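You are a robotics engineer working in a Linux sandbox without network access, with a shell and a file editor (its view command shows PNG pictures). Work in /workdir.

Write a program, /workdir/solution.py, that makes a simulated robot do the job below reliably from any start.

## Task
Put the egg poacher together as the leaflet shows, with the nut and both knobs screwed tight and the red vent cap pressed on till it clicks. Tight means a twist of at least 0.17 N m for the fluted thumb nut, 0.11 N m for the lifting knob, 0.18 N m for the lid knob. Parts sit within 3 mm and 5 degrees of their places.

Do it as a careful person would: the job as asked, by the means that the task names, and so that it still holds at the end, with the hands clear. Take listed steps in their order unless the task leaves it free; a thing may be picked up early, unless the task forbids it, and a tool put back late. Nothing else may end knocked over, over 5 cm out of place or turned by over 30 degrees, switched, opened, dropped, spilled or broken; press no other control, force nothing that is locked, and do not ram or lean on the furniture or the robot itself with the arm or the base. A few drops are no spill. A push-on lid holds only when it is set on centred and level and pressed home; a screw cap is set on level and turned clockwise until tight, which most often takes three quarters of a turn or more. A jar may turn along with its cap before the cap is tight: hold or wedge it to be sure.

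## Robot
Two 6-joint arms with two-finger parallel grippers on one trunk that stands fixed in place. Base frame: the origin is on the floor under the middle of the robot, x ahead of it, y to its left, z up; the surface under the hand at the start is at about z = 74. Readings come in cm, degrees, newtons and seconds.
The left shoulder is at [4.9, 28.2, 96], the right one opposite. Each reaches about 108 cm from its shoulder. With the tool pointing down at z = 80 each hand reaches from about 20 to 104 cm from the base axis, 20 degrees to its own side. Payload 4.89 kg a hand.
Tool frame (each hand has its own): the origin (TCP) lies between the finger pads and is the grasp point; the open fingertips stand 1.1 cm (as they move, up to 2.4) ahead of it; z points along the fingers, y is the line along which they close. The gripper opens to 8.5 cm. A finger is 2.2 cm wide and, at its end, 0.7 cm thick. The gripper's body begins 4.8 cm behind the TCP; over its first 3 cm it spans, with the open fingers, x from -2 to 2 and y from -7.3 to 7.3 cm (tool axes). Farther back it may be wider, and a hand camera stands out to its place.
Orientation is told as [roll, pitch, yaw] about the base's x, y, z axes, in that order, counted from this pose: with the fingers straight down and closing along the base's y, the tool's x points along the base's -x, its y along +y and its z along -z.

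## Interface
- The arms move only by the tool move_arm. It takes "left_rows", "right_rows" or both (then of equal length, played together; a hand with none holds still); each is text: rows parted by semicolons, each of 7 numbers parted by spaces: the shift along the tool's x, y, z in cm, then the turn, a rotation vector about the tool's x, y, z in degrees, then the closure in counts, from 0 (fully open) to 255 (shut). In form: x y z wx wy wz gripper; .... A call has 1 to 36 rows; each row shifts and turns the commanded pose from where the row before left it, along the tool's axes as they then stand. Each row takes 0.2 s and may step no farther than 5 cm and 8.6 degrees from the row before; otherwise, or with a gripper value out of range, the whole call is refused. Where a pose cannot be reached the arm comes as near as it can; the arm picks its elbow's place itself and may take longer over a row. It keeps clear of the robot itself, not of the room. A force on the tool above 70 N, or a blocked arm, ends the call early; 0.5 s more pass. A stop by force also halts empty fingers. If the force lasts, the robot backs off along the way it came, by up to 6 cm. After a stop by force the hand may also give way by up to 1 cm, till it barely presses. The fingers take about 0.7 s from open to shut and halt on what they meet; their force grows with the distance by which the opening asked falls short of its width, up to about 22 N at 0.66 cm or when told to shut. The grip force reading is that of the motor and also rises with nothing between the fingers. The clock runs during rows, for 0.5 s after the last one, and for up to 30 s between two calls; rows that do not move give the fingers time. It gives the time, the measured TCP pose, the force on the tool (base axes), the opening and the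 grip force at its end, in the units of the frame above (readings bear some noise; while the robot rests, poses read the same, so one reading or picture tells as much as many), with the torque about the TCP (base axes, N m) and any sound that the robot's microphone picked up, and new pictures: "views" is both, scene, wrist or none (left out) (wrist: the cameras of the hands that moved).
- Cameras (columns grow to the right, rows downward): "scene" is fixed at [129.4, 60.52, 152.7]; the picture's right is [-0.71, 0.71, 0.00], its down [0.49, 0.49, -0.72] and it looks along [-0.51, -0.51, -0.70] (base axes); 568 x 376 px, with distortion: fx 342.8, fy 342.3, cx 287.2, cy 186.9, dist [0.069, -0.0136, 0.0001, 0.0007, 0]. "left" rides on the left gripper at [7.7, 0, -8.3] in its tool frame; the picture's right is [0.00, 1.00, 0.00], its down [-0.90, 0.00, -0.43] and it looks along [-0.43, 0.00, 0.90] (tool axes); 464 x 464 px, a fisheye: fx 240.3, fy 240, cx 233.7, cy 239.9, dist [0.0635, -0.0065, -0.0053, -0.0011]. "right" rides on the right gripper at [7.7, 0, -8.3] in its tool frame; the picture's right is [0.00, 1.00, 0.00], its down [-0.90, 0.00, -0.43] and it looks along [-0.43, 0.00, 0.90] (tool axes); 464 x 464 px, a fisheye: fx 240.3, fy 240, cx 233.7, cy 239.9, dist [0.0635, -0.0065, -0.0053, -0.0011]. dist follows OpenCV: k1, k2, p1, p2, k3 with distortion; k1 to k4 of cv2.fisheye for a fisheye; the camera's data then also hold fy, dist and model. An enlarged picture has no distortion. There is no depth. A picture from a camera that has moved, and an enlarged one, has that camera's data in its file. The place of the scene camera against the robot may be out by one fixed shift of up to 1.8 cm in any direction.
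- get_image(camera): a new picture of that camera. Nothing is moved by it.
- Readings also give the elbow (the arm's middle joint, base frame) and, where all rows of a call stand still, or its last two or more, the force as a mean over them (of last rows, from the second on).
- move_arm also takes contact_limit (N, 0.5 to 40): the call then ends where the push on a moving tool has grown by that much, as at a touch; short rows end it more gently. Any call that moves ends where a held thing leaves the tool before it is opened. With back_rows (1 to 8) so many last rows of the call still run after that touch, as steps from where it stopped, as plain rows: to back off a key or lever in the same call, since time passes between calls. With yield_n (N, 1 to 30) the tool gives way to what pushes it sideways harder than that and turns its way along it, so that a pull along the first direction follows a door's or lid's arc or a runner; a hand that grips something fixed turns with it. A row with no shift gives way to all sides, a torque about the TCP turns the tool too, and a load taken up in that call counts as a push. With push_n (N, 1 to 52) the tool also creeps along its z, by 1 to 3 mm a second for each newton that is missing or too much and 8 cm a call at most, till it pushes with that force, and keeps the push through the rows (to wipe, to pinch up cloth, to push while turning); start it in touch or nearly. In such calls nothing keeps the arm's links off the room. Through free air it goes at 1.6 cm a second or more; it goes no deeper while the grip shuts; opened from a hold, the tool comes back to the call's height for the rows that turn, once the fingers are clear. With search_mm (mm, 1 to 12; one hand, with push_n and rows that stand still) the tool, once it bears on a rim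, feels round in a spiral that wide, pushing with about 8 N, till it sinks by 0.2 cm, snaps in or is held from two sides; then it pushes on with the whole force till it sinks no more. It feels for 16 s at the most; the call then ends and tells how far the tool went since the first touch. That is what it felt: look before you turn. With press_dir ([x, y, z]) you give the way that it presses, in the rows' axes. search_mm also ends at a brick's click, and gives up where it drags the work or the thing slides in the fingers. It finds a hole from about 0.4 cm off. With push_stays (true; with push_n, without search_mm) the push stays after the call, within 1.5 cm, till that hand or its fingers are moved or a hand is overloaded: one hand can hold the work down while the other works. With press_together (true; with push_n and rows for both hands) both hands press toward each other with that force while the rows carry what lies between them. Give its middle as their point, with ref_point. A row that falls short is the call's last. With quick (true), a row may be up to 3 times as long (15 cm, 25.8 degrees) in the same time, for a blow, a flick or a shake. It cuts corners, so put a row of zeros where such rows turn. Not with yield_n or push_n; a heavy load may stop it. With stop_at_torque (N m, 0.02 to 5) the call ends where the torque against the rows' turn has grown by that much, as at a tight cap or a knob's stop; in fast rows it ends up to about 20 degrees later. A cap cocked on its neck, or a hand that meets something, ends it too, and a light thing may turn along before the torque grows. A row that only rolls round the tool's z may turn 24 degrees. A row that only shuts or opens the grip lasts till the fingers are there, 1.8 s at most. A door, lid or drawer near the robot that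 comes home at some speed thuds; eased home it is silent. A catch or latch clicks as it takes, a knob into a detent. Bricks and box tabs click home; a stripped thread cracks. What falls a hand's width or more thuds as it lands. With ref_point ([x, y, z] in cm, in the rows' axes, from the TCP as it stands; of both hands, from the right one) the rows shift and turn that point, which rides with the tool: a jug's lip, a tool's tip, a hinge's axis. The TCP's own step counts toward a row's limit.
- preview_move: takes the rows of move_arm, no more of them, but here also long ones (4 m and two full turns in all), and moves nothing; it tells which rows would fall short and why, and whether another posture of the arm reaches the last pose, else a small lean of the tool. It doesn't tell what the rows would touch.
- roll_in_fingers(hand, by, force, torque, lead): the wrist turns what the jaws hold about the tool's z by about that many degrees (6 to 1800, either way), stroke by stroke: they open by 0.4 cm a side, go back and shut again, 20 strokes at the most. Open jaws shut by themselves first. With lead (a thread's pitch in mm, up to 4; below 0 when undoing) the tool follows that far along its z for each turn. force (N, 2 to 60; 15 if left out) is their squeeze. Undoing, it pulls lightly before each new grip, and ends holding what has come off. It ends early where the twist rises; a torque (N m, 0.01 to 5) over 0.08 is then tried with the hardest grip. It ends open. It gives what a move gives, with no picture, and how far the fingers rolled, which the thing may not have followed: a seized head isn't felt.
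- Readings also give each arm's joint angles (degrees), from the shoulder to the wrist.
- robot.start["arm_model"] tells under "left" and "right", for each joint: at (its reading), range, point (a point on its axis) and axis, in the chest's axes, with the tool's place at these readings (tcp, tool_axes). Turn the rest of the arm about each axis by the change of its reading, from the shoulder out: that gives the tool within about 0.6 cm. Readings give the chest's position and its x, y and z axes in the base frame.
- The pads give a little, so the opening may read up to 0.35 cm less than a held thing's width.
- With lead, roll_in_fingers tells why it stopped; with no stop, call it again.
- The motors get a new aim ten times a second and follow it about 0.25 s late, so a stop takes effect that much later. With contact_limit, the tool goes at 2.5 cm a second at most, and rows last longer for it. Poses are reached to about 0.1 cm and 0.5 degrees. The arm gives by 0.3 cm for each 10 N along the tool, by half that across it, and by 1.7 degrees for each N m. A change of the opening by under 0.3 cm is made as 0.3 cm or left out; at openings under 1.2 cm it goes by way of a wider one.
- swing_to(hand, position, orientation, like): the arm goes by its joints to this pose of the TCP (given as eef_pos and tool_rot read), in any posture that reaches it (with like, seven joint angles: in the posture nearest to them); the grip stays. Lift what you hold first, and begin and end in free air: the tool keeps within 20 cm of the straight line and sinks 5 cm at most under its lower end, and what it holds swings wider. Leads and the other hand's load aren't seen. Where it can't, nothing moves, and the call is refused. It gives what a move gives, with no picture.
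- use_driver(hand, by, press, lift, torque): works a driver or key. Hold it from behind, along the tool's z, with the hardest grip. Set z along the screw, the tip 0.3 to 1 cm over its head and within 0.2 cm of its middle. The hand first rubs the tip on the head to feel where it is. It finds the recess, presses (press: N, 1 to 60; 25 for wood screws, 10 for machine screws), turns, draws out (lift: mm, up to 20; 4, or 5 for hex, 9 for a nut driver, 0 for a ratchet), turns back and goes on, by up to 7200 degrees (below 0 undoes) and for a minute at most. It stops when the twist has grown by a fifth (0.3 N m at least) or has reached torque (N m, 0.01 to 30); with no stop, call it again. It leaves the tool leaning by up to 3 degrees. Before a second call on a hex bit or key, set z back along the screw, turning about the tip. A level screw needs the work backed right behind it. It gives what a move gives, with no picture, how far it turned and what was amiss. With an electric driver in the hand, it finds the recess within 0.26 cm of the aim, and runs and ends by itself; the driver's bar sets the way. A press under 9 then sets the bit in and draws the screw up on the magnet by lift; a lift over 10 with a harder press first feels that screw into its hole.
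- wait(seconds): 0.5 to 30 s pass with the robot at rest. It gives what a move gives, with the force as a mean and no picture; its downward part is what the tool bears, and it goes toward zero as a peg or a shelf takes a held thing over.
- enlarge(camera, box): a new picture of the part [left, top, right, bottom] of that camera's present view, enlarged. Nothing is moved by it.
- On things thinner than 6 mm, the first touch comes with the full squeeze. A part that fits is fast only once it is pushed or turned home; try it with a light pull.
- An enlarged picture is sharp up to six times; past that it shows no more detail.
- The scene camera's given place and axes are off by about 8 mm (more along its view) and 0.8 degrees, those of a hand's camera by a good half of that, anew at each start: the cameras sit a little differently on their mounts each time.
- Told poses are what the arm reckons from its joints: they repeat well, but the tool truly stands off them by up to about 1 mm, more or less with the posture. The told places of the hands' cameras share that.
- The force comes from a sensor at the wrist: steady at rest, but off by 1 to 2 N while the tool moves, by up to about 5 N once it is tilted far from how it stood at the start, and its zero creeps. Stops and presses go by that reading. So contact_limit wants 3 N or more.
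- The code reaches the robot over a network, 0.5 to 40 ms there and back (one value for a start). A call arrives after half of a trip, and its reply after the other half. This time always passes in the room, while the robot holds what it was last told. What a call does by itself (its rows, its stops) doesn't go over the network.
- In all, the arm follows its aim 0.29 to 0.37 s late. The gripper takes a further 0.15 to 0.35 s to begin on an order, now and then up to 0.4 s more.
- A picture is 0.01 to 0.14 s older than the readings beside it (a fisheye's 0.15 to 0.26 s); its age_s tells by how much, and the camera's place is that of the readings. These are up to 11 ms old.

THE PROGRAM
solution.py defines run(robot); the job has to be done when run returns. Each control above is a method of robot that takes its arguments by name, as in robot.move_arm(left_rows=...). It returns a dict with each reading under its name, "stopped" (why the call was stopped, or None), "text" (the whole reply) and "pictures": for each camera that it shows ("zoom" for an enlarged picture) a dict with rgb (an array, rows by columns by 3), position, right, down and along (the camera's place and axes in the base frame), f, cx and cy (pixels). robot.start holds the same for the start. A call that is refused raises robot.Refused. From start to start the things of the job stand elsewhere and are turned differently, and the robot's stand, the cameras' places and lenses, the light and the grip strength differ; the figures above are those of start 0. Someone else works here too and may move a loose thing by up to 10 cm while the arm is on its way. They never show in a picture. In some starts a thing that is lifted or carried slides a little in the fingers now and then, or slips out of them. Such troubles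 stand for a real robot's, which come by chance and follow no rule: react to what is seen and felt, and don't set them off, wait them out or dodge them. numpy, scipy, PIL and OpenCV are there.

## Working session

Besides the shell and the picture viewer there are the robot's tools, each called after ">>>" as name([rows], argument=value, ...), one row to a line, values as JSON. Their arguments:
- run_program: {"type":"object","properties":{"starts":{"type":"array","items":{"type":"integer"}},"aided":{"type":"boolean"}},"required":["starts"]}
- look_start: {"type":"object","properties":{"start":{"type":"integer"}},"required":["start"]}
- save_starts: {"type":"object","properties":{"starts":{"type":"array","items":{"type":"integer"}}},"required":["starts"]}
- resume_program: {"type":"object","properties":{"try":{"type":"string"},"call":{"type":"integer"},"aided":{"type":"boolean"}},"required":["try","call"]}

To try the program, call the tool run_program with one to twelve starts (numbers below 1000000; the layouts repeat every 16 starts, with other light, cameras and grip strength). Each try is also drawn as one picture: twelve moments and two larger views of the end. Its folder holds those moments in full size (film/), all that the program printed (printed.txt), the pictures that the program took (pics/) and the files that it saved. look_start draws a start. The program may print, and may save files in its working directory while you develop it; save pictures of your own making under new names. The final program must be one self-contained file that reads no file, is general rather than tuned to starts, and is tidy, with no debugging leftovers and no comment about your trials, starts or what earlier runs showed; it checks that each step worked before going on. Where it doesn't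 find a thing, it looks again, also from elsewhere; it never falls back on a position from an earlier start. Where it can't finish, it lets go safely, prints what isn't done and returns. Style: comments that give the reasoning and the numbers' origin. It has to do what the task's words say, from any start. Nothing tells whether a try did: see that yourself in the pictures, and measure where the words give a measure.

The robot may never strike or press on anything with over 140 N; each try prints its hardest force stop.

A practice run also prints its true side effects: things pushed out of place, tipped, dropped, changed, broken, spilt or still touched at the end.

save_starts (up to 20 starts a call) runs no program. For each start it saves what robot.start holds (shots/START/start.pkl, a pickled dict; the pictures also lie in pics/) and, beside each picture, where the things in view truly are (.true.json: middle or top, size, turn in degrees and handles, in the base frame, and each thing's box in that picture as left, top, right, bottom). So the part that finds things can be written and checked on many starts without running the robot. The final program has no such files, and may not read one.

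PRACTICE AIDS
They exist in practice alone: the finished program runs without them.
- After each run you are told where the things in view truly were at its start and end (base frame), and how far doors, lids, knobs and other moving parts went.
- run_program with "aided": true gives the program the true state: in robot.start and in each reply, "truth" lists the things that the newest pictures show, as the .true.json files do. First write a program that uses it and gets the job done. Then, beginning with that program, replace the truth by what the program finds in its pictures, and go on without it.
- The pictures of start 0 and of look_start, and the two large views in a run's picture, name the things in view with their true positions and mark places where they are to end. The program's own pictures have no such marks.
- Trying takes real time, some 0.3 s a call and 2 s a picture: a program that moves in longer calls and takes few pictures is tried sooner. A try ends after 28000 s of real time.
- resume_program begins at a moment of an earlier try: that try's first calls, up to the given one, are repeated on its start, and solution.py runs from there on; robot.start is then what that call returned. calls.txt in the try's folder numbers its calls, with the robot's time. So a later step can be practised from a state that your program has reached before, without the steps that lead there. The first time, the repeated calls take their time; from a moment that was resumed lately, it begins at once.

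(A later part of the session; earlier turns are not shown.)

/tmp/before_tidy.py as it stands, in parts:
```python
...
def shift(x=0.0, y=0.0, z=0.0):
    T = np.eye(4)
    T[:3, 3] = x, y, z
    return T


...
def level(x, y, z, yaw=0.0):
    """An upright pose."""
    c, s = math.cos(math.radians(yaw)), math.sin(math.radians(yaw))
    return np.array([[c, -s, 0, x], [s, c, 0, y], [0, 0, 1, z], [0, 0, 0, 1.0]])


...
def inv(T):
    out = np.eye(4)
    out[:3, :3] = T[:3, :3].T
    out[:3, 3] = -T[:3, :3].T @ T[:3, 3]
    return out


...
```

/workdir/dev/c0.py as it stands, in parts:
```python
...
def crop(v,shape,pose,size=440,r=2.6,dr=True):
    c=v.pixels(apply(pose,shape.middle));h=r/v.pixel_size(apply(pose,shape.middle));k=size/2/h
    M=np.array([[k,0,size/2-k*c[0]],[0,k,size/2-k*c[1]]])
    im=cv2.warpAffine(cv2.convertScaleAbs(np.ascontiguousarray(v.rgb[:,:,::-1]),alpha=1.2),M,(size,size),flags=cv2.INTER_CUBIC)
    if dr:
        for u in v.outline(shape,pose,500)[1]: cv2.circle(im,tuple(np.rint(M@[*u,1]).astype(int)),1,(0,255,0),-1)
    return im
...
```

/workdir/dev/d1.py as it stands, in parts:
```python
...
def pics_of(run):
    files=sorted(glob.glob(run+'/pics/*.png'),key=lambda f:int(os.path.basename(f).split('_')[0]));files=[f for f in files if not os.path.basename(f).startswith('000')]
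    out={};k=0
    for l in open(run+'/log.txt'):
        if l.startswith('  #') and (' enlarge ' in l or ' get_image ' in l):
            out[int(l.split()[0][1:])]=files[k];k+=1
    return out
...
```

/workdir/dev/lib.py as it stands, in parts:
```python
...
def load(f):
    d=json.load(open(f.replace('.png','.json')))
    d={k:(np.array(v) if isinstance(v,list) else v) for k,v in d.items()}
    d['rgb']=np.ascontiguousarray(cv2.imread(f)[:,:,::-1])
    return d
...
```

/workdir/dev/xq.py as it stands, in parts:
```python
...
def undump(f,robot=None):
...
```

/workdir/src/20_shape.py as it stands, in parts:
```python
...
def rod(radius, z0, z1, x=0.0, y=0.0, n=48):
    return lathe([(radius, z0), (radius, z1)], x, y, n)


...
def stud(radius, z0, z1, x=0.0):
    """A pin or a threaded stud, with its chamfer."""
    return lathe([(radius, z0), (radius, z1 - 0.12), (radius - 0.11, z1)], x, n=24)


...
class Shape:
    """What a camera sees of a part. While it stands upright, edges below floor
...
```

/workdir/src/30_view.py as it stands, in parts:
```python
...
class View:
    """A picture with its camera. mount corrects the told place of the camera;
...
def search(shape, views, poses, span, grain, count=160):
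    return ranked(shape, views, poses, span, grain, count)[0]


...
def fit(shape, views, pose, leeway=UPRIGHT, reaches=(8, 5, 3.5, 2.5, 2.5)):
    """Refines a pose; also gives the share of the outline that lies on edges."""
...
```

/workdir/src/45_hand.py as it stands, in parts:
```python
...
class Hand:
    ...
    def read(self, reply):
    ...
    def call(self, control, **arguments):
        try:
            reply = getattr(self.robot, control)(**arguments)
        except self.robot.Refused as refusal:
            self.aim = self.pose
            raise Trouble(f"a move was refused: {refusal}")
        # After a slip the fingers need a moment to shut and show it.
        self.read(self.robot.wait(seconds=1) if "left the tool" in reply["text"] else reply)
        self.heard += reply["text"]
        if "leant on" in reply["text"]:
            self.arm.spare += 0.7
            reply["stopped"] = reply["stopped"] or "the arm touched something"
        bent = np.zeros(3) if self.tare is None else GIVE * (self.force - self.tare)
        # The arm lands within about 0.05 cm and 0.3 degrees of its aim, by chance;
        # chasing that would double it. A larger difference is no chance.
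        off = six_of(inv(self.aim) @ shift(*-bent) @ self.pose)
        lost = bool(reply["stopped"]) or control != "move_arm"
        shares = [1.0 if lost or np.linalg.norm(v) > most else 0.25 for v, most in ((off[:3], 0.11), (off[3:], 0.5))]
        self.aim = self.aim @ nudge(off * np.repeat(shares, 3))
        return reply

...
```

```bash
cd /workdir && grep -n -B22 -A6 "something lies on the spot" runs/067_start149/log.txt | grep -v "enlarge\|    ev" | sed 's/move_arm//; s/ T\[.*op/ op/' | cut -c1-190; grep -n -A14 "^CAP\b\|^LID = \|^CAP = " src/25_parts.py | head -60
```

```text
490-  #329 t645.4 26  l p[48.02 58.1 111.89] r[-0.1 0.0 0.2] F[-0.1 0.4 0.6] op8.51 
491-  #330 t651.6 27  r p[67.21 -9.04 82.72] r[-0.1 -6.3 155.3] F[1.3 1.0 0.3] op4.19 
493-see seize lifting knob (65.19 -8.13 74.83 y-23.3 t74.3) moved [-0.00 0.07 -0.05 0.99 -0.14 -0.28] share 0.72
495-  #332 t653.0 3  r p[66.91 -8.92 81.69] r[-0.1 -5.9 154.5] F[0.4 0.8 0.3] op4.19 
496-  #333 t655.5 9 {'contact_limit': 6.0} r p[66.55 -8.73 77.71] r[-0.1 -6.0 154.5] F[0.8 0.5 0.5] op4.19 
497-  #334 t657.8 5  r p[66.55 -8.73 77.7] r[-0.1 -6.0 154.5] F[0.8 0.8 0.5] op2.5 
499-see seize lifting knob (65.15 -8.11 74.83 y-22.6 t74.3) moved [-0.01 0.00 -0.05 -0.64 0.09 0.18] share 0.88
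500-  #336 t660.0 7  r p[66.94 -8.97 82.61] r[-0.1 -6.0 154.5] F[0.6 1.1 -0.7] op2.5 
501-hold vs grip [0.01 -0.02 -0.02 0.18 0.00 0.76] bias [-0.04 0.01 0.11 -0.09 -0.54 -0.00] share 0.94 (23s)
502-PUT lifting knob (71.08 -22.12 73.98 y97.8 t0.0) right lean 68
503-  #337 t668.1 36  r p[68.23 -20.16 83.54] r[45.4 10.0 13.3] F[1.0 0.9 -2.7] op2.5 
504-  #338 t673.4 23  r p[71.02 -29.12 78.03] r[-1.8 68.2 -91.8] F[0.3 0.9 -3.0] op2.5 
506-slid 1.56 hold vs grip [-0.03 -0.03 -1.08 0.11 11.98 0.70] (1s)
507-  #340 t675.8 8 {'contact_limit': 6.0} r p[71.09 -25.45 78.07] r[-3.6 80.1 -93.6] F[0.5 0.0 -3.9] op2.5 
508-  #341 t676.9 2  r p[71.1 -25.48 78.09] r[-3.5 80.1 -93.5] F[0.5 -0.1 -4.1] op2.5 
509-  #342 t678.5 21 {'contact_limit': 4.0} r p[71.06 -25.41 77.79] r[-3.5 79.9 -93.6] F[0.2 -0.1 -3.3] opped in row 5 (right hand): the force on the tool changed by as much as was asked; th
510-LOWERED lifting knob left 1.18 push 0.8 (4s)
511-  #343 t680.8 8  r p[71.08 -29.1 78.12] r[-2.2 68.4 -92.2] F[0.3 0.8 -3.1] op2.5 
512:TROUBLE in put_down : something lies on the spot
513-STAND 1 takes, cost 1.5 (68.08 -28.12 74.36 y157.3 t25.0) (1s)
514-PUT lifting knob (68.08 -28.12 74.36 y157.3 t25.0) right lean 55
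515-  #344 t686.5 24  r p[73.29 -31.17 81.01] r[-0.7 55.3 -31.0] F[2.8 0.9 -1.9] op2.5 
517-slid inf hold vs grip [-0.03 -0.03 -1.08 0.11 11.98 0.70] (1s)
518-  #346 t689.1 9 {'contact_limit': 6.0} r p[69.74 -29.1 79.66] r[-0.7 55.3 -30.9] F[2.9 0.1 -2.2] op2.5 
183:LID = Kind(
184-    "lid",
185-    Shape([Solid(rod(9.8, 0.72, 1.06, n=96), [(0, 0, 1.06, 8.7)]), rod(1.29, 3.2, 4.82), stud(0.39, 4.82, 6.9),
186-           rod(0.9, 2.1, 3.02, 6.0), stud(0.4, 3.02, 4.1, 6.0)], [ring(8.7, 1.06, n=96)]),
187-    [tube(0, 9.8, 0, 1.1), tube(0, 7, 0, 2.3), tube(0, 4, 0, 3.1), tube(0, 1.3, 0, 4.8), tube(0, 0.4, 0, 6.9),
188-     tube(0, 0.9, 0, 3, 6.0), tube(0, 0.4, 0, 4.1, 6.0)], 360, pinch(3.45, 2.6, ALL_ROUND, 30))
189-GUARD = Kind(
190-    "finger guard",
191-    Shape([rod(2.79, 0, 0.4), rod(1.1, 0.4, 1.2)], [ring(0.44, z, n=24) for z in (0, 1.2)]),
192-    [tube(0, 2.8, 0, 0.4), tube(0, 1.1, 0, 1.2)], 0, pinch(0.55, 2.2, ALL_ROUND, 22), (0.2, 5.6))
193-LID_KNOB = Kind(
194-    "lid knob",
195-    Shape([lathe(rounded(1.99, 1.55, 2.98, 0.33, 0.38)), rod(1.07, 0, 1.55)], [ring(0.52, 0, n=24)]),
196-    [tube(0, 2, 1.5, 3), tube(0, 1.05, 0, 1.5)], 0, pinch(1.0, 4.0, ALL_ROUND, 0), (2.27, 4.0))
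197:CAP = Kind(
198-    "vent cap",
199-    Shape([lathe(rounded(0.895, 0, 1.68, 0.2))], [ring(0.5, 0, n=24)]),
200-    [tube(0, 0.9, 0, 1.7)], 0,
201-    pinch(0.4, 1.8, ALL_ROUND, 12) + pinch(0.75, 1.8, range(0, 360, 10), rolls=ROLLS, play=1.2, cost=0.5), (0.85, 1.8))
202-# The leaflet's origin is the middle of its lower edge; it faces along x and leans back by 30 degrees.
203-BOARD = shift(z=0.5) @ turn(y=-30)
204-LEAFLET = Kind(
205-    "leaflet",
206-    Shape([apply(BOARD, block(-0.1, 0, -21, 21, 0, 29.7))]),
207-    [box(-19.3, 0.2, 21, 0, 0.6)], 360)
208-
209-
210-class Part:
211-    def __init__(self, kind, pose):
```

```bash
cd /workdir && cat dev/c0.py; sed -n 1,30p dev/d1.py; ls runs/067_start148/pics | tail -32 | head -12; grep -n -B8 "see insert lid" runs/067_start148/log.txt | tail -12 | cut -c1-150; grep -n -A12 "^def stud" src/20_shape.py
```

```text
exec(open('/workdir/dev/lib.py').read())
exec(open('/workdir/dev/st.py').read())
import time
def pp(T): return f"({T[0,3]:.2f} {T[1,3]:.2f} {T[2,3]:.2f} y{yaw_of(T):.1f} t{tilt_of(T):.1f})"
def crop(v,shape,pose,size=440,r=2.6,dr=True):
    c=v.pixels(apply(pose,shape.middle));h=r/v.pixel_size(apply(pose,shape.middle));k=size/2/h
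    M=np.array([[k,0,size/2-k*c[0]],[0,k,size/2-k*c[1]]])
    im=cv2.warpAffine(cv2.convertScaleAbs(np.ascontiguousarray(v.rgb[:,:,::-1]),alpha=1.2),M,(size,size),flags=cv2.INTER_CUBIC)
    if dr:
        for u in v.outline(shape,pose,500)[1]: cv2.circle(im,tuple(np.rint(M@[*u,1]).astype(int)),1,(0,255,0),-1)
    return im
def wides(name=None):
    for f in sorted(glob.glob('/workdir/runs/*/wide_*.pkl'),key=lambda f:(f.split('/')[-2],int(f.split('_')[-1][:-4]))):
        W,view,part,last,tr=undump(f)
        if name in (None,part.kind.name) and tr and tr[0][0][2]>70: yield f[14:],W,view,part,last,tr
exec(open('/workdir/dev/c0.py').read())
import re
def pics_of(run):
    files=sorted(glob.glob(run+'/pics/*.png'),key=lambda f:int(os.path.basename(f).split('_')[0]));files=[f for f in files if not os.path.basename(f).startswith('000')]
    out={};k=0
    for l in open(run+'/log.txt'):
        if l.startswith('  #') and (' enlarge ' in l or ' get_image ' in l):
            out[int(l.split()[0][1:])]=files[k];k+=1
    return out
if __name__=='__main__':
    run='/workdir/runs/026_start37';F=pics_of(run)
    W=undump(run+'/state_517.pkl');h=W.hands[0];pan=W.the(PAN)
    print(pp(pan.pose))
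    BOWL=Shape([PAN.shape.solids[0]],[ring(9.18,7,n=96)],floor=4.7)
    ims=[]
    for n in (510,511,519,520):
        v=View(load(F[n]),h.mount);print(n,F[n],v.lens['f'],1/v.pixel_size(pan.middle))
        for shape in (HANDLED_PAN.shape,BOWL):
          for dx in (-.3,0,.3,.6):
            p,s=fit(shape,[v],shift(dx)@pan.pose);print('  ',dx,pp(p),round(s,2))
        ims.append(crop(v,HANDLED_PAN.shape,pan.pose,600,20))
    cv2.imwrite('/workdir/pics/m.png',np.vstack([np.hstack(ims[:2]),np.hstack(ims[2:])]))
705_zoom.json
705_zoom.png
712_zoom.json
712_zoom.png
719_right.json
719_right.png
720_zoom.json
720_zoom.png
722_zoom.json
722_zoom.png
724_zoom.json
724_zoom.png
970-  #650 t1263.5 enlarge {'camera': 'right', 'box': [173, 190, 290, 307]}  
971:see insert lid (69.14 5.19 80.24 y-0.1 t0.0) moved [0.08 0.07 0.00 0.00 0.00 0.10] share 0.83
--
1031-see seize vent cap (76.05 -12.39 73.94 y25.5 t0.0) moved [0.03 -0.01 0.00 0.00 0.00 0.00] share 1.00
1032-  #679 t1345.4 move_arm7  l p[76.08 -12.39 81.7] r[0.1 0.0 -34.8] F[0.4 0.0 -0.2] T[0.0 0.06 -0.01] op1.8 
1033-hold vs grip [-0.00 0.02 -0.01 -0.10 -0.00 0.28] bias [0.01 -0.02 -0.02 -0.21 -0.12 0.00] share 1.00 (26s)
1034-  #680 t1348.8 move_arm13  l p[75.18 5.22 90.08] r[0.2 0.0 -0.3] F[0.5 0.0 0.6] T[-0.01 0.05 -0.01] op1.8 
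1035-  #681 t1348.8 enlarge {'camera': 'left', 'box': [162, 219, 309, 366]}  
1036-slid 0.03 hold vs grip [0.00 0.00 0.02 -0.10 -0.05 0.27] (1s)
1037-  #682 t1348.8 enlarge {'camera': 'left', 'box': [90, 8, 378, 296]}  
1038-  #683 t1348.8 enlarge {'camera': 'left', 'box': [176, 200, 293, 317]}  
1039:see insert lid (69.22 5.13 80.24 y-0.5 t0.0) moved [0.08 -0.06 0.00 0.00 0.00 -0.36] share 0.78
35:def stud(radius, z0, z1, x=0.0):
36-    """A pin or a threaded stud, with its chamfer."""
37-    return lathe([(radius, z0), (radius, z1 - 0.12), (radius - 0.11, z1)], x, n=24)
38-
39-
40-def padded(points, profile):
41-    """A polygon with round corners: the profile turned about each of its points."""
42-    return np.vstack([lathe(profile, x, y, n=24) for x, y, *_ in points])
43-
44-
45-class Solid:
46-    """A convex solid: its faces' planes, and the two faces beside each edge.
47-    windows are upright holes (x, y, top, radius) through which one sees past it."""
```

```bash
cd /workdir && cat > dev/v1.py <<'E'
__name__='x'
exec(open('/workdir/dev/d1.py').read())
def P(l):
    m=re.search(r'\(([-\d.]+) ([-\d.]+) ([-\d.]+) y([-\d.]+)',l);return level(*[float(x) for x in m.groups()])
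ims=[]
for run in sorted(glob.glob('/workdir/runs/06[67]_*')):
    F=pics_of(run);W=undump(sorted(glob.glob(run+'/state_*.pkl'))[0]);on=False;lid=None;tries=0
    for l in open(run+'/log.txt'):
        if l.startswith('STEP'): on='vent cap' in l
        if l.startswith('  #') and ' enlarge ' in l: n=int(l.split()[0][1:]);cam=0 if "'left'" in l else 1
        if l.startswith('  #') and 'move_arm' in l: last=l
        if on and l.startswith('see insert lid'): lid,vn,vc=P(l),n,cam
        if on and l.startswith('LOWERED') and lid is not None:
            h=W.hands[vc];v=View(load(F[vn]),h.mount)
            seat=lid@shift(6,0,3.02);shape=Shape([stud(0.4,0,1.08)],floor=-1)
            found,share=fit(shape,[v],search(shape,[v],[seat],0.45,0.03),np.eye(6,2)*0.1,(3,2.5))
            sh2=Shape([rod(0.9,-0.6,0),stud(0.4,0,1.08)],floor=-1)
            f2,s2=fit(sh2,[v],search(sh2,[v],[seat],0.45,0.03),np.eye(6,2)*0.1,(3,2.5))
            print(run[-8:],vc,'seat',seat[:2,3].round(2),'stud',(found-seat)[:2,3].round(2),f'{share:.2f}','boss',(f2-seat)[:2,3].round(2),f'{s2:.2f}',l.split()[4],re.search(r'p\[(\S+ \S+)',last)[1],re.search(r'r\[(.*?)\]',last)[1])
            if tries==0: ims.append(crop(v,sh2,seat,300,1.6))
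            tries+=1;lid=None
cv2.imwrite('/workdir/pics/m.png',np.vstack([np.hstack(ims[k:k+6]) for k in range(0,24,6)]))
E
python3 dev/v1.py
```

```text
start128 0 seat [86.1  -2.26] stud [-0.2   0.04] 0.86 boss [-0.04  0.  ] 0.73 0.10 86.02 -2.31 -0.1 -6.3 -11.2
start129 0 seat [74.99 -0.21] stud [-0.16  0.03] 0.77 boss [-0.01 -0.  ] 0.72 0.17 74.93 -0.17 0.0 0.1 -18.1
start130 1 seat [89.97 -9.87] stud [-0.22 -0.07] 0.54 boss [-0.06 -0.02] 0.71 0.59 89.93 -9.99 0.3 -6.2 14.4
start130 1 seat [90.05 -9.85] stud [-0.16 -0.04] 0.59 boss [-0.06 -0.01] 0.72 0.65 90.02 -9.97 0.0 -6.4 14.8
start130 1 seat [90.11 -9.86] stud [-0.15 -0.03] 0.60 boss [-0.05 -0.01] 0.72 0.79 90.28 -9.94 0.4 -6.1 14.8
start130 1 seat [90.14 -9.86] stud [-0.22 -0.06] 0.67 boss [-0.06 -0.02] 0.73 0.66 89.99 -9.95 0.0 -6.4 14.8
start130 1 seat [90.14 -9.87] stud [-0.15 -0.03] 0.60 boss [-0.05 -0.01] 0.73 0.81 90.15 -9.76 0.3 -6.8 14.8
start130 1 seat [90.11 -9.85] stud [-0.08 -0.02] 0.58 boss [-0.05 -0.  ] 0.73 0.67 90.05 -10.07 0.4 -6.1 14.7
start130 1 seat [90.12 -9.87] stud [-0.16 -0.  ] 0.61 boss [-0.05  0.  ] 0.75 0.62 89.99 -9.91 -0.2 -5.6 -0.3
start130 1 seat [90.12 -9.84] stud [-0.22  0.  ] 0.71 boss [-0.05  0.  ] 0.75 0.78 90.2 -9.75 0.2 -6.0 -0.8
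start130 1 seat [90.11 -9.88] stud [-0.22 -0.  ] 0.74 boss [-0.05 -0.  ] 0.74 0.13 89.99 -10.05 -0.1 -5.8 -0.5
start131 0 seat [79.94 -5.14] stud [-0.29  0.09] 0.74 boss [-0.08  0.03] 0.75 0.63 79.7 -4.93 0.2 -12.0 -13.7
start131 0 seat [79.95 -5.1 ] stud [-0.25  0.06] 0.77 boss [-0.03  0.01] 0.71 0.11 79.79 -4.97 0.2 -11.9 -13.7
start132 1 seat [74.9   5.16] stud [-0.25 -0.06] 0.68 boss [-0.03 -0.01] 0.62 0.68 74.78 5.05 -0.4 -12.0 14.5
start132 1 seat [74.98  5.18] stud [-0.24 -0.06] 0.65 boss [-0.03 -0.01] 0.64 0.11 74.77 5.06 -0.2 -12.3 13.9
start133 0 seat [ 8.512e+01 -5.000e-02] stud [-0.22 -0.02] 0.81 boss [-0.04 -0.01] 0.72 0.14 84.98 0.01 -0.3 -6.5 1.5
start134 1 seat [82.48 -9.68] stud [-0.25 -0.09] 0.58 boss [-0.04 -0.01] 0.50 0.09 82.13 -9.67 0.2 -12.2 19.2
start135 0 seat [90.06  9.96] stud [-0.26  0.07] 0.72 boss [-0.05  0.01] 0.66 0.16 89.86 10.11 0.3 -12.0 -15.4
start136 0 seat [62.18 14.78] stud [-0.15  0.01] 0.75 boss [-0. -0.] 0.76 0.09 62.22 14.81 -0.2 -0.2 -4.6
start137 0 seat [90.06  9.67] stud [-0.19  0.05] 0.86 boss [-0.02  0.  ] 0.74 0.12 89.97 9.65 0.1 -6.1 -18.2
start138 0 seat [77.91 -5.87] stud [-0.14  0.  ] 0.56 boss [-0.01 -0.  ] 0.68 0.10 78.09 -5.86 0.2 5.9 -2.3
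start139 0 seat [ 75.13 -12.49] stud [-0.01  0.03] 0.52 boss [-0.    0.01] 0.65 0.61 75.15 -12.47 -0.2 -0.1 -80.1
start139 0 seat [ 75.15 -12.51] stud [-0.    0.02] 0.49 boss [-0.    0.01] 0.64 0.59 75.14 -12.52 -0.2 -0.1 -80.1
start139 0 seat [ 75.13 -12.57] stud [-0.04  0.15] 0.57 boss [0.   0.01] 0.68 0.15 75.3 -12.57 0.0 -0.5 -80.6
start140 1 seat [80.03 -5.4 ] stud [-0.21 -0.04] 0.61 boss [-0.05 -0.01] 0.75 0.16 80.04 -5.39 -0.1 0.2 12.4
start141 1 seat [70.86 -4.48] stud [-0.05  0.01] 0.73 boss [-0.04  0.01] 0.76 0.12 70.88 -4.47 0.0 -0.3 -4.2
start142 1 seat [73.29 -7.03] stud [-0.06 -0.  ] 0.70 boss [-0.05 -0.  ] 0.76 0.11 73.34 -7.13 0.2 0.0 1.6
start143 1 seat [85.01 -5.2 ] stud [-0.2 -0. ] 0.79 boss [-0.05 -0.  ] 0.75 0.11 85.07 -5.1 0.2 0.1 -0.3
start144 0 seat [86.15 -2.28] stud [-0.22  0.03] 0.75 boss [-0.08  0.01] 0.75 0.69 86.07 -2.19 0.1 -6.0 -9.9
start144 0 seat [86.14 -2.31] stud [-0.2   0.03] 0.64 boss [-0.07  0.01] 0.74 0.77 86.12 -2.21 0.3 -6.2 -9.5
start144 0 seat [86.13 -2.28] stud [-0.2   0.02] 0.66 boss [-0.06  0.  ] 0.79 0.77 86.15 -2.27 0.3 -6.1 -9.5
start144 0 seat [86.11 -2.29] stud [-0.18  0.03] 0.61 boss [-0.05  0.01] 0.74 0.13 85.95 -2.22 0.0 -5.8 -9.4
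start145 0 seat [74.99  0.15] stud [-0.14  0.03] 0.78 boss [0.   0.01] 0.77 0.08 75.03 0.06 0.1 0.0 -16.6
start146 1 seat [89.86 -9.77] stud [-0.24 -0.07] 0.58 boss [-0.06 -0.01] 0.73 0.12 89.89 -9.81 -0.1 -5.8 14.9
start147 0 seat [80.05 -5.08] stud [ 0.04 -0.  ] 0.53 boss [-0.07 -0.  ] 0.38 0.80 79.94 -5.14 0.2 -12.2 0.3
start147 0 seat [80.03 -5.08] stud [-0.13 -0.  ] 0.61 boss [-0.07  0.  ] 0.47 0.79 79.97 -5.16 0.3 -11.5 0.3
start147 0 seat [80.06 -5.09] stud [-0.19 -0.  ] 0.58 boss [-0.07 -0.  ] 0.38 0.83 80.05 -5.14 0.2 -12.2 0.3
start147 0 seat [80.05 -5.11] stud [-0.18  0.  ] 0.58 boss [-0.07  0.  ] 0.43 0.15 79.82 -5.16 0.2 -12.1 0.3
start148 1 seat [75.02  5.04] stud [-0.27 -0.06] 0.53 boss [-0.05 -0.01] 0.40 0.66 74.84 5.01 -0.1 -12.0 14.4
start148 1 seat [75.08  5.06] stud [-0.27 -0.06] 0.55 boss [-0.05 -0.  ] 0.46 0.66 74.89 5.02 -0.3 -11.5 14.4
start148 1 seat [75.08  5.08] stud [-0.26 -0.07] 0.59 boss [-0.04 -0.01] 0.49 0.78 75.14 5.01 -0.1 -12.0 14.4
start148 1 seat [75.09  5.07] stud [-0.27 -0.06] 0.57 boss [-0.05 -0.01] 0.47 0.59 74.82 5.08 -0.1 -12.0 14.4
start148 1 seat [75.06  5.1 ] stud [-0.26 -0.07] 0.52 boss [-0.04 -0.01] 0.42 0.63 74.86 5.17 -0.4 -12.1 14.8
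start148 1 seat [75.14  5.18] stud [-0.27 -0.07] 0.59 boss [-0.05 -0.02] 0.44 0.70 75.01 5.08 0.1 -11.8 14.7
start148 0 seat [75.22  5.08] stud [-0.18 -0.01] 0.67 boss [-0.02 -0.  ] 0.72 0.14 75.19 5.05 0.2 0.0 -0.8
start149 0 seat [84.94 -0.16] stud [-0.2   0.06] 0.85 boss [-0.04  0.01] 0.74 0.08 84.87 -0.03 0.1 -6.1 -14.3
start150 1 seat [82.58 -9.51] stud [-0.05 -0.  ] 0.69 boss [-0.04  0.  ] 0.75 0.76 82.58 -9.35 0.0 0.1 4.0
start150 1 seat [82.56 -9.51] stud [-0.21 -0.03] 0.58 boss [-0.03 -0.  ] 0.74 0.72 82.58 -9.36 0.0 0.1 4.5
start150 1 seat [82.57 -9.51] stud [-0.2  -0.03] 0.66 boss [-0.03 -0.01] 0.75 0.64 82.47 -9.34 0.0 -0.4 4.5
start150 1 seat [82.54 -9.49] stud [-0.21 -0.03] 0.63 boss [-0.03 -0.  ] 0.75 0.09 82.44 -9.35 0.0 -0.2 4.6
start151 0 seat [89.86  9.92] stud [-0.04  0.01] 0.72 boss [-0.03  0.01] 0.77 0.15 89.64 10.06 0.0 -11.6 -15.7
```

View /workdir/pics/m.png

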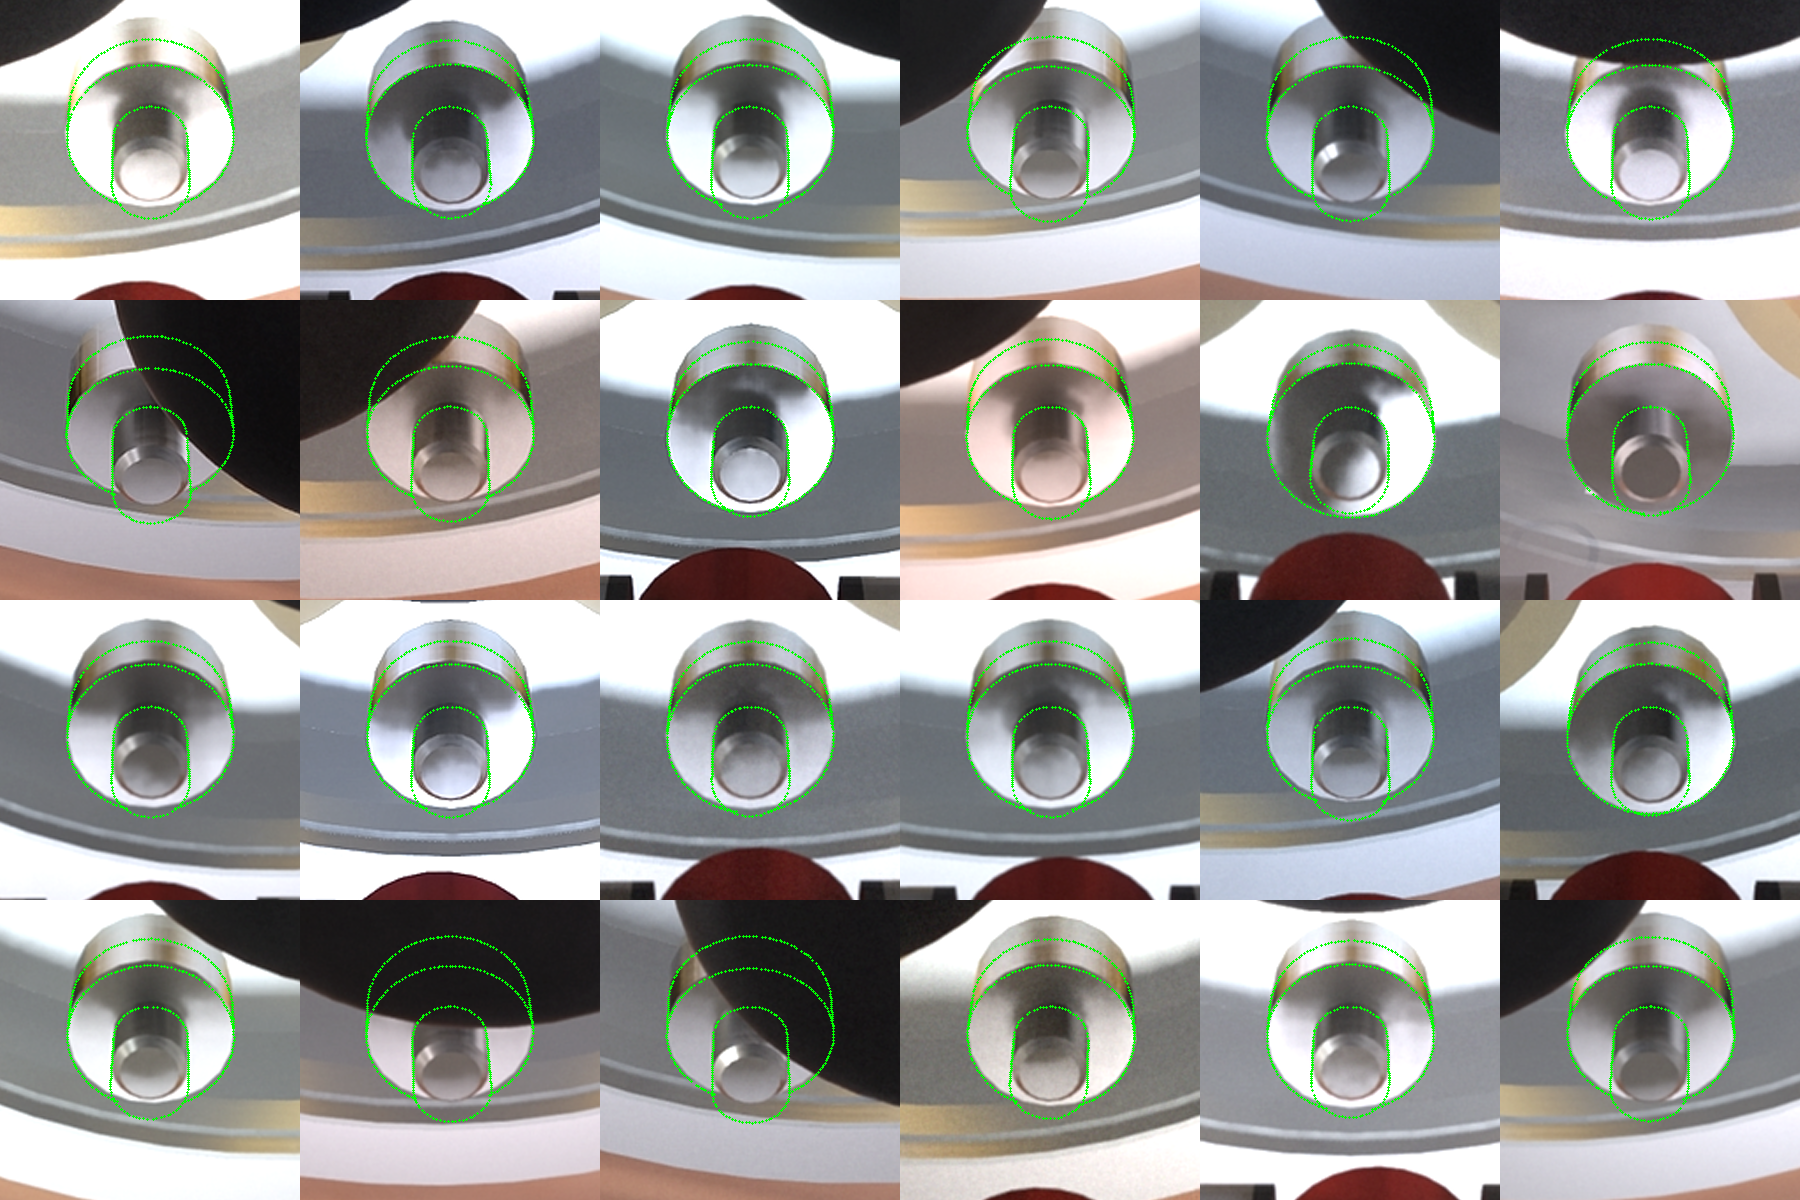

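```bash
cd /workdir && cat > dev/v2.py <<'E'
__name__='x'
exec(open('/workdir/dev/d1.py').read())
def P(l):
    m=re.search(r'\(([-\d.]+) ([-\d.]+) ([-\d.]+) y([-\d.]+)',l);return level(*[float(x) for x in m.groups()])
ims=[];R={}
for run in sorted(glob.glob('/workdir/runs/06[67]_*')):
    F=pics_of(run);W=undump(sorted(glob.glob(run+'/state_*.pkl'))[0]);on=False;lid=None
    for l in open(run+'/log.txt'):
        if l.startswith('STEP'): on='vent cap' in l
        if l.startswith('  #') and ' enlarge ' in l: n=int(l.split()[0][1:]);cam=0 if "'left'" in l else 1
        if on and l.startswith('see insert lid'):
            lid=P(l);h=W.hands[cam];v=View(load(F[n]),h.mount);seat=lid@shift(6,0,3.02)
            for H in (0.7,0.75,0.8,0.85,0.9,0.95,1.08):
              for r in (0.38,0.4):
                sh2=Shape([rod(0.9,-0.92,0),stud(r,0,H)],floor=-1)
                f2,s2=fit(sh2,[v],seat,np.eye(6,2)*0.1,(3,2.5))
                R.setdefault((H,r),[]).append((s2,*(inv(seat)@f2)[:2,3]))
            ims.append(crop(v,Shape([rod(0.9,-0.92,0),stud(0.4,0,0.8)],floor=-1),seat,300,1.6));break
for k,v in R.items(): print(k,np.mean(v,0).round(3))
cv2.imwrite('/workdir/pics/m.png',np.vstack([np.hstack(ims[k:k+6]) for k in range(0,12,6)]))
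E
python3 dev/v2.py
```

```text
(0.7, 0.38) [ 0.685 -0.033 -0.001]
(0.7, 0.4) [ 0.736 -0.034 -0.001]
(0.75, 0.38) [ 0.708 -0.036 -0.   ]
(0.75, 0.4) [ 0.761 -0.037 -0.   ]
(0.8, 0.38) [ 0.723 -0.034 -0.   ]
(0.8, 0.4) [ 0.763 -0.037 -0.001]
(0.85, 0.38) [ 0.739 -0.039 -0.   ]
(0.85, 0.4) [ 0.761 -0.039 -0.   ]
(0.9, 0.38) [ 0.738 -0.041 -0.   ]
(0.9, 0.4) [ 0.723 -0.039 -0.   ]
(0.95, 0.38) [ 0.705 -0.04  -0.   ]
(0.95, 0.4) [ 0.716 -0.039 -0.   ]
(1.08, 0.38) [ 0.685 -0.04  -0.   ]
(1.08, 0.4) [ 0.695 -0.038 -0.   ]
```

View /workdir/pics/m.png

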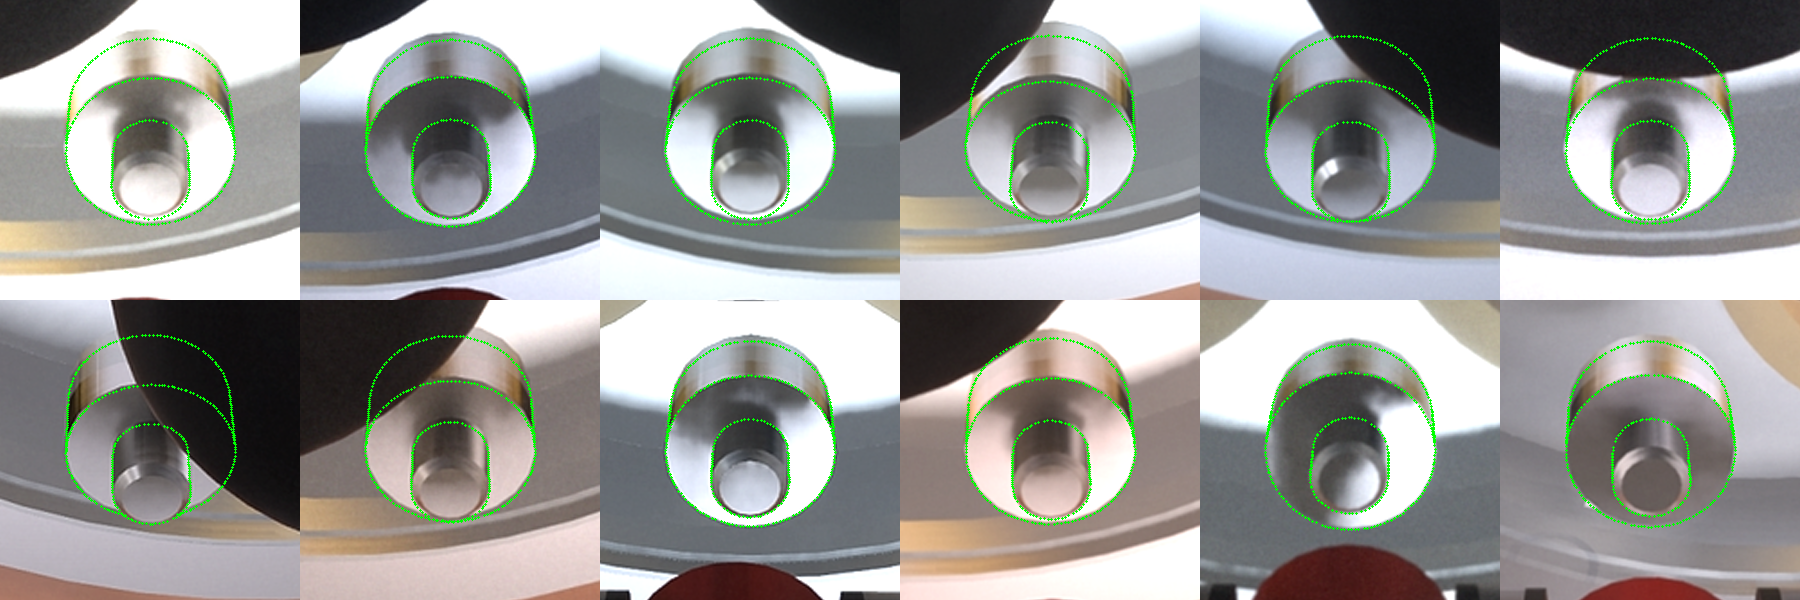

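```bash
cd /workdir && sed -i 's/stud(0.4,0,1.08)/stud(0.4,0,0.8)/g; s/rod(0.9,-0.6,0)/rod(0.9,-0.92,0)/' dev/v1.py && python3 dev/v1.py | awk '{$3="";print}' | cut -c1-130
```

```text
start128 0  [86.1 -2.26] stud [-0.04 0. ] 0.95 boss [-0.04 0. ] 0.82 0.10 86.02 -2.31 -0.1 -6.3 -11.2
start129 0  [74.99 -0.21] stud [-0.01 -0.01] 0.95 boss [-0.01 -0. ] 0.82 0.17 74.93 -0.17 0.0 0.1 -18.1
start130 1  [89.97 -9.87] stud [-0.06 -0.02] 0.99 boss [-0.06 -0.02] 0.83 0.59 89.93 -9.99 0.3 -6.2 14.4
start130 1  [90.05 -9.85] stud [-0.06 -0.01] 0.97 boss [-0.06 -0.01] 0.83 0.65 90.02 -9.97 0.0 -6.4 14.8
start130 1  [90.11 -9.86] stud [-0.06 -0.01] 0.99 boss [-0.06 -0.01] 0.83 0.79 90.28 -9.94 0.4 -6.1 14.8
start130 1  [90.14 -9.86] stud [-0.06 -0.02] 0.97 boss [-0.06 -0.02] 0.82 0.66 89.99 -9.95 0.0 -6.4 14.8
start130 1  [90.14 -9.87] stud [-0.05 -0.01] 0.98 boss [-0.06 -0.01] 0.84 0.81 90.15 -9.76 0.3 -6.8 14.8
start130 1  [90.11 -9.85] stud [-0.06 -0.01] 0.98 boss [-0.06 -0.01] 0.84 0.67 90.05 -10.07 0.4 -6.1 14.7
start130 1  [90.12 -9.87] stud [-0.05 -0. ] 1.00 boss [-0.05 0. ] 0.87 0.62 89.99 -9.91 -0.2 -5.6 -0.3
start130 1  [90.12 -9.84] stud [-0.05 0. ] 1.00 boss [-0.05 0. ] 0.86 0.78 90.2 -9.75 0.2 -6.0 -0.8
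start130 1  [90.11 -9.88] stud [-0.05 -0. ] 1.00 boss [-0.05 -0. ] 0.88 0.13 89.99 -10.05 -0.1 -5.8 -0.5
start131 0  [79.94 -5.14] stud [-0.08 0.03] 0.97 boss [-0.08 0.03] 0.79 0.63 79.7 -4.93 0.2 -12.0 -13.7
start131 0  [79.95 -5.1 ] stud [-0.04 0.01] 0.94 boss [-0.04 0.01] 0.76 0.11 79.79 -4.97 0.2 -11.9 -13.7
start132 1  [74.9 5.16] stud [-0.04 -0.01] 0.89 boss [-0.04 -0.01] 0.69 0.68 74.78 5.05 -0.4 -12.0 14.5
start132 1  [74.98 5.18] stud [-0.04 -0.01] 0.90 boss [-0.04 -0.01] 0.69 0.11 74.77 5.06 -0.2 -12.3 13.9
start133 0  [ 8.512e+01 -5.000e-02] stud [-0.04 -0.01] 0.87 boss [-0.04 -0.01] 0.78 0.14 84.98 0.01 -0.3 -6.5 1.5
start134 1  [82.48 -9.68] stud [-0.03 -0.01] 0.81 boss [-0.04 -0.01] 0.55 0.09 82.13 -9.67 0.2 -12.2 19.2
start135 0  [90.06 9.96] stud [-0.06 0.01] 0.96 boss [-0.05 0.01] 0.72 0.16 89.86 10.11 0.3 -12.0 -15.4
start136 0  [62.18 14.78] stud [-0. -0.] 0.94 boss [-0. -0.] 0.84 0.09 62.22 14.81 -0.2 -0.2 -4.6
start137 0  [90.06 9.67] stud [-0.02 0. ] 0.98 boss [-0.02 0. ] 0.84 0.12 89.97 9.65 0.1 -6.1 -18.2
start138 0  [77.91 -5.87] stud [-0.01 -0.01] 0.81 boss [-0.01 -0. ] 0.80 0.10 78.09 -5.86 0.2 5.9 -2.3
start139 0  [ 75.13 -12.49] stud [-0. 0.01] 0.66 boss [-0. 0.01] 0.70 0.61 75.15 -12.47 -0.2 -0.1 -80.1
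start139 0  [ 75.15 -12.51] stud [ 0.07 -0.31] 0.50 boss [-0. 0.01] 0.69 0.59 75.14 -12.52 -0.2 -0.1 -80.1
start139 0  [ 75.13 -12.57] stud [-0. 0.01] 0.83 boss [0. 0.01] 0.74 0.15 75.3 -12.57 0.0 -0.5 -80.6
start140 1  [80.03 -5.4 ] stud [-0.06 -0.01] 0.96 boss [-0.05 -0.01] 0.86 0.16 80.04 -5.39 -0.1 0.2 12.4
start141 1  [70.86 -4.48] stud [-0.04 0.01] 0.99 boss [-0.04 0.01] 0.86 0.12 70.88 -4.47 0.0 -0.3 -4.2
start142 1  [73.29 -7.03] stud [-0.05 -0. ] 0.97 boss [-0.05 -0. ] 0.86 0.11 73.34 -7.13 0.2 0.0 1.6
start143 1  [85.01 -5.2 ] stud [-0.05 -0. ] 0.99 boss [-0.05 -0. ] 0.85 0.11 85.07 -5.1 0.2 0.1 -0.3
start144 0  [86.15 -2.28] stud [-0.08 0.01] 0.87 boss [-0.08 0.01] 0.80 0.69 86.07 -2.19 0.1 -6.0 -9.9
start144 0  [86.14 -2.31] stud [-0.07 0.01] 0.97 boss [-0.07 0.01] 0.85 0.77 86.12 -2.21 0.3 -6.2 -9.5
start144 0  [86.13 -2.28] stud [-0.06 0.01] 0.94 boss [-0.06 0.01] 0.83 0.77 86.15 -2.27 0.3 -6.1 -9.5
start144 0  [86.11 -2.29] stud [-0.05 0.01] 0.98 boss [-0.05 0.01] 0.87 0.13 85.95 -2.22 0.0 -5.8 -9.4
start145 0  [74.99 0.15] stud [0. 0.] 0.97 boss [0. 0.01] 0.84 0.08 75.03 0.06 0.1 0.0 -16.6
start146 1  [89.86 -9.77] stud [-0.06 -0.02] 0.99 boss [-0.06 -0.02] 0.88 0.12 89.89 -9.81 -0.1 -5.8 14.9
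start147 0  [80.05 -5.08] stud [ 0.03 -0. ] 0.64 boss [-0.06 -0.01] 0.45 0.80 79.94 -5.14 0.2 -12.2 0.3
start147 0  [80.03 -5.08] stud [-0.07 -0. ] 0.80 boss [-0.07 -0. ] 0.56 0.79 79.97 -5.16 0.3 -11.5 0.3
start147 0  [80.06 -5.09] stud [0.02 0. ] 0.63 boss [-0.07 -0. ] 0.46 0.83 80.05 -5.14 0.2 -12.2 0.3
start147 0  [80.05 -5.11] stud [0.03 0.01] 0.66 boss [-0.07 0. ] 0.50 0.15 79.82 -5.16 0.2 -12.1 0.3
start148 1  [75.02 5.04] stud [-0.04 -0.01] 0.64 boss [-0.05 -0.01] 0.47 0.66 74.84 5.01 -0.1 -12.0 14.4
start148 1  [75.08 5.06] stud [-0.05 -0.01] 0.75 boss [-0.05 -0. ] 0.52 0.66 74.89 5.02 -0.3 -11.5 14.4
start148 1  [75.08 5.08] stud [-0.04 -0.01] 0.83 boss [-0.04 -0.01] 0.56 0.78 75.14 5.01 -0.1 -12.0 14.4
start148 1  [75.09 5.07] stud [-0.05 -0.01] 0.77 boss [-0.05 -0.01] 0.54 0.59 74.82 5.08 -0.1 -12.0 14.4
start148 1  [75.06 5.1 ] stud [-0.04 -0.02] 0.68 boss [-0.04 -0.01] 0.49 0.63 74.86 5.17 -0.4 -12.1 14.8
start148 1  [75.14 5.18] stud [-0.04 -0.02] 0.75 boss [-0.05 -0.02] 0.51 0.70 75.01 5.08 0.1 -11.8 14.7
start148 0  [75.22 5.08] stud [-0.02 -0. ] 0.96 boss [-0.02 -0. ] 0.85 0.14 75.19 5.05 0.2 0.0 -0.8
start149 0  [84.94 -0.16] stud [-0.04 0.01] 0.95 boss [-0.04 0.01] 0.83 0.08 84.87 -0.03 0.1 -6.1 -14.3
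start150 1  [82.58 -9.51] stud [-0.04 -0. ] 0.99 boss [-0.05 0. ] 0.85 0.76 82.58 -9.35 0.0 0.1 4.0
start150 1  [82.56 -9.51] stud [-0.04 -0. ] 0.95 boss [-0.04 -0. ] 0.84 0.72 82.58 -9.36 0.0 0.1 4.5
start150 1  [82.57 -9.51] stud [-0.04 -0. ] 0.98 boss [-0.04 -0.01] 0.85 0.64 82.47 -9.34 0.0 -0.4 4.5
start150 1  [82.54 -9.49] stud [-0.04 -0.01] 0.99 boss [-0.05 -0.01] 0.85 0.09 82.44 -9.35 0.0 -0.2 4.6
start151 0  [89.86 9.92] stud [-0.05 0.02] 0.91 boss [-0.04 0.01] 0.78 0.15 89.64 10.06 0.0 -11.6 -15.7
```

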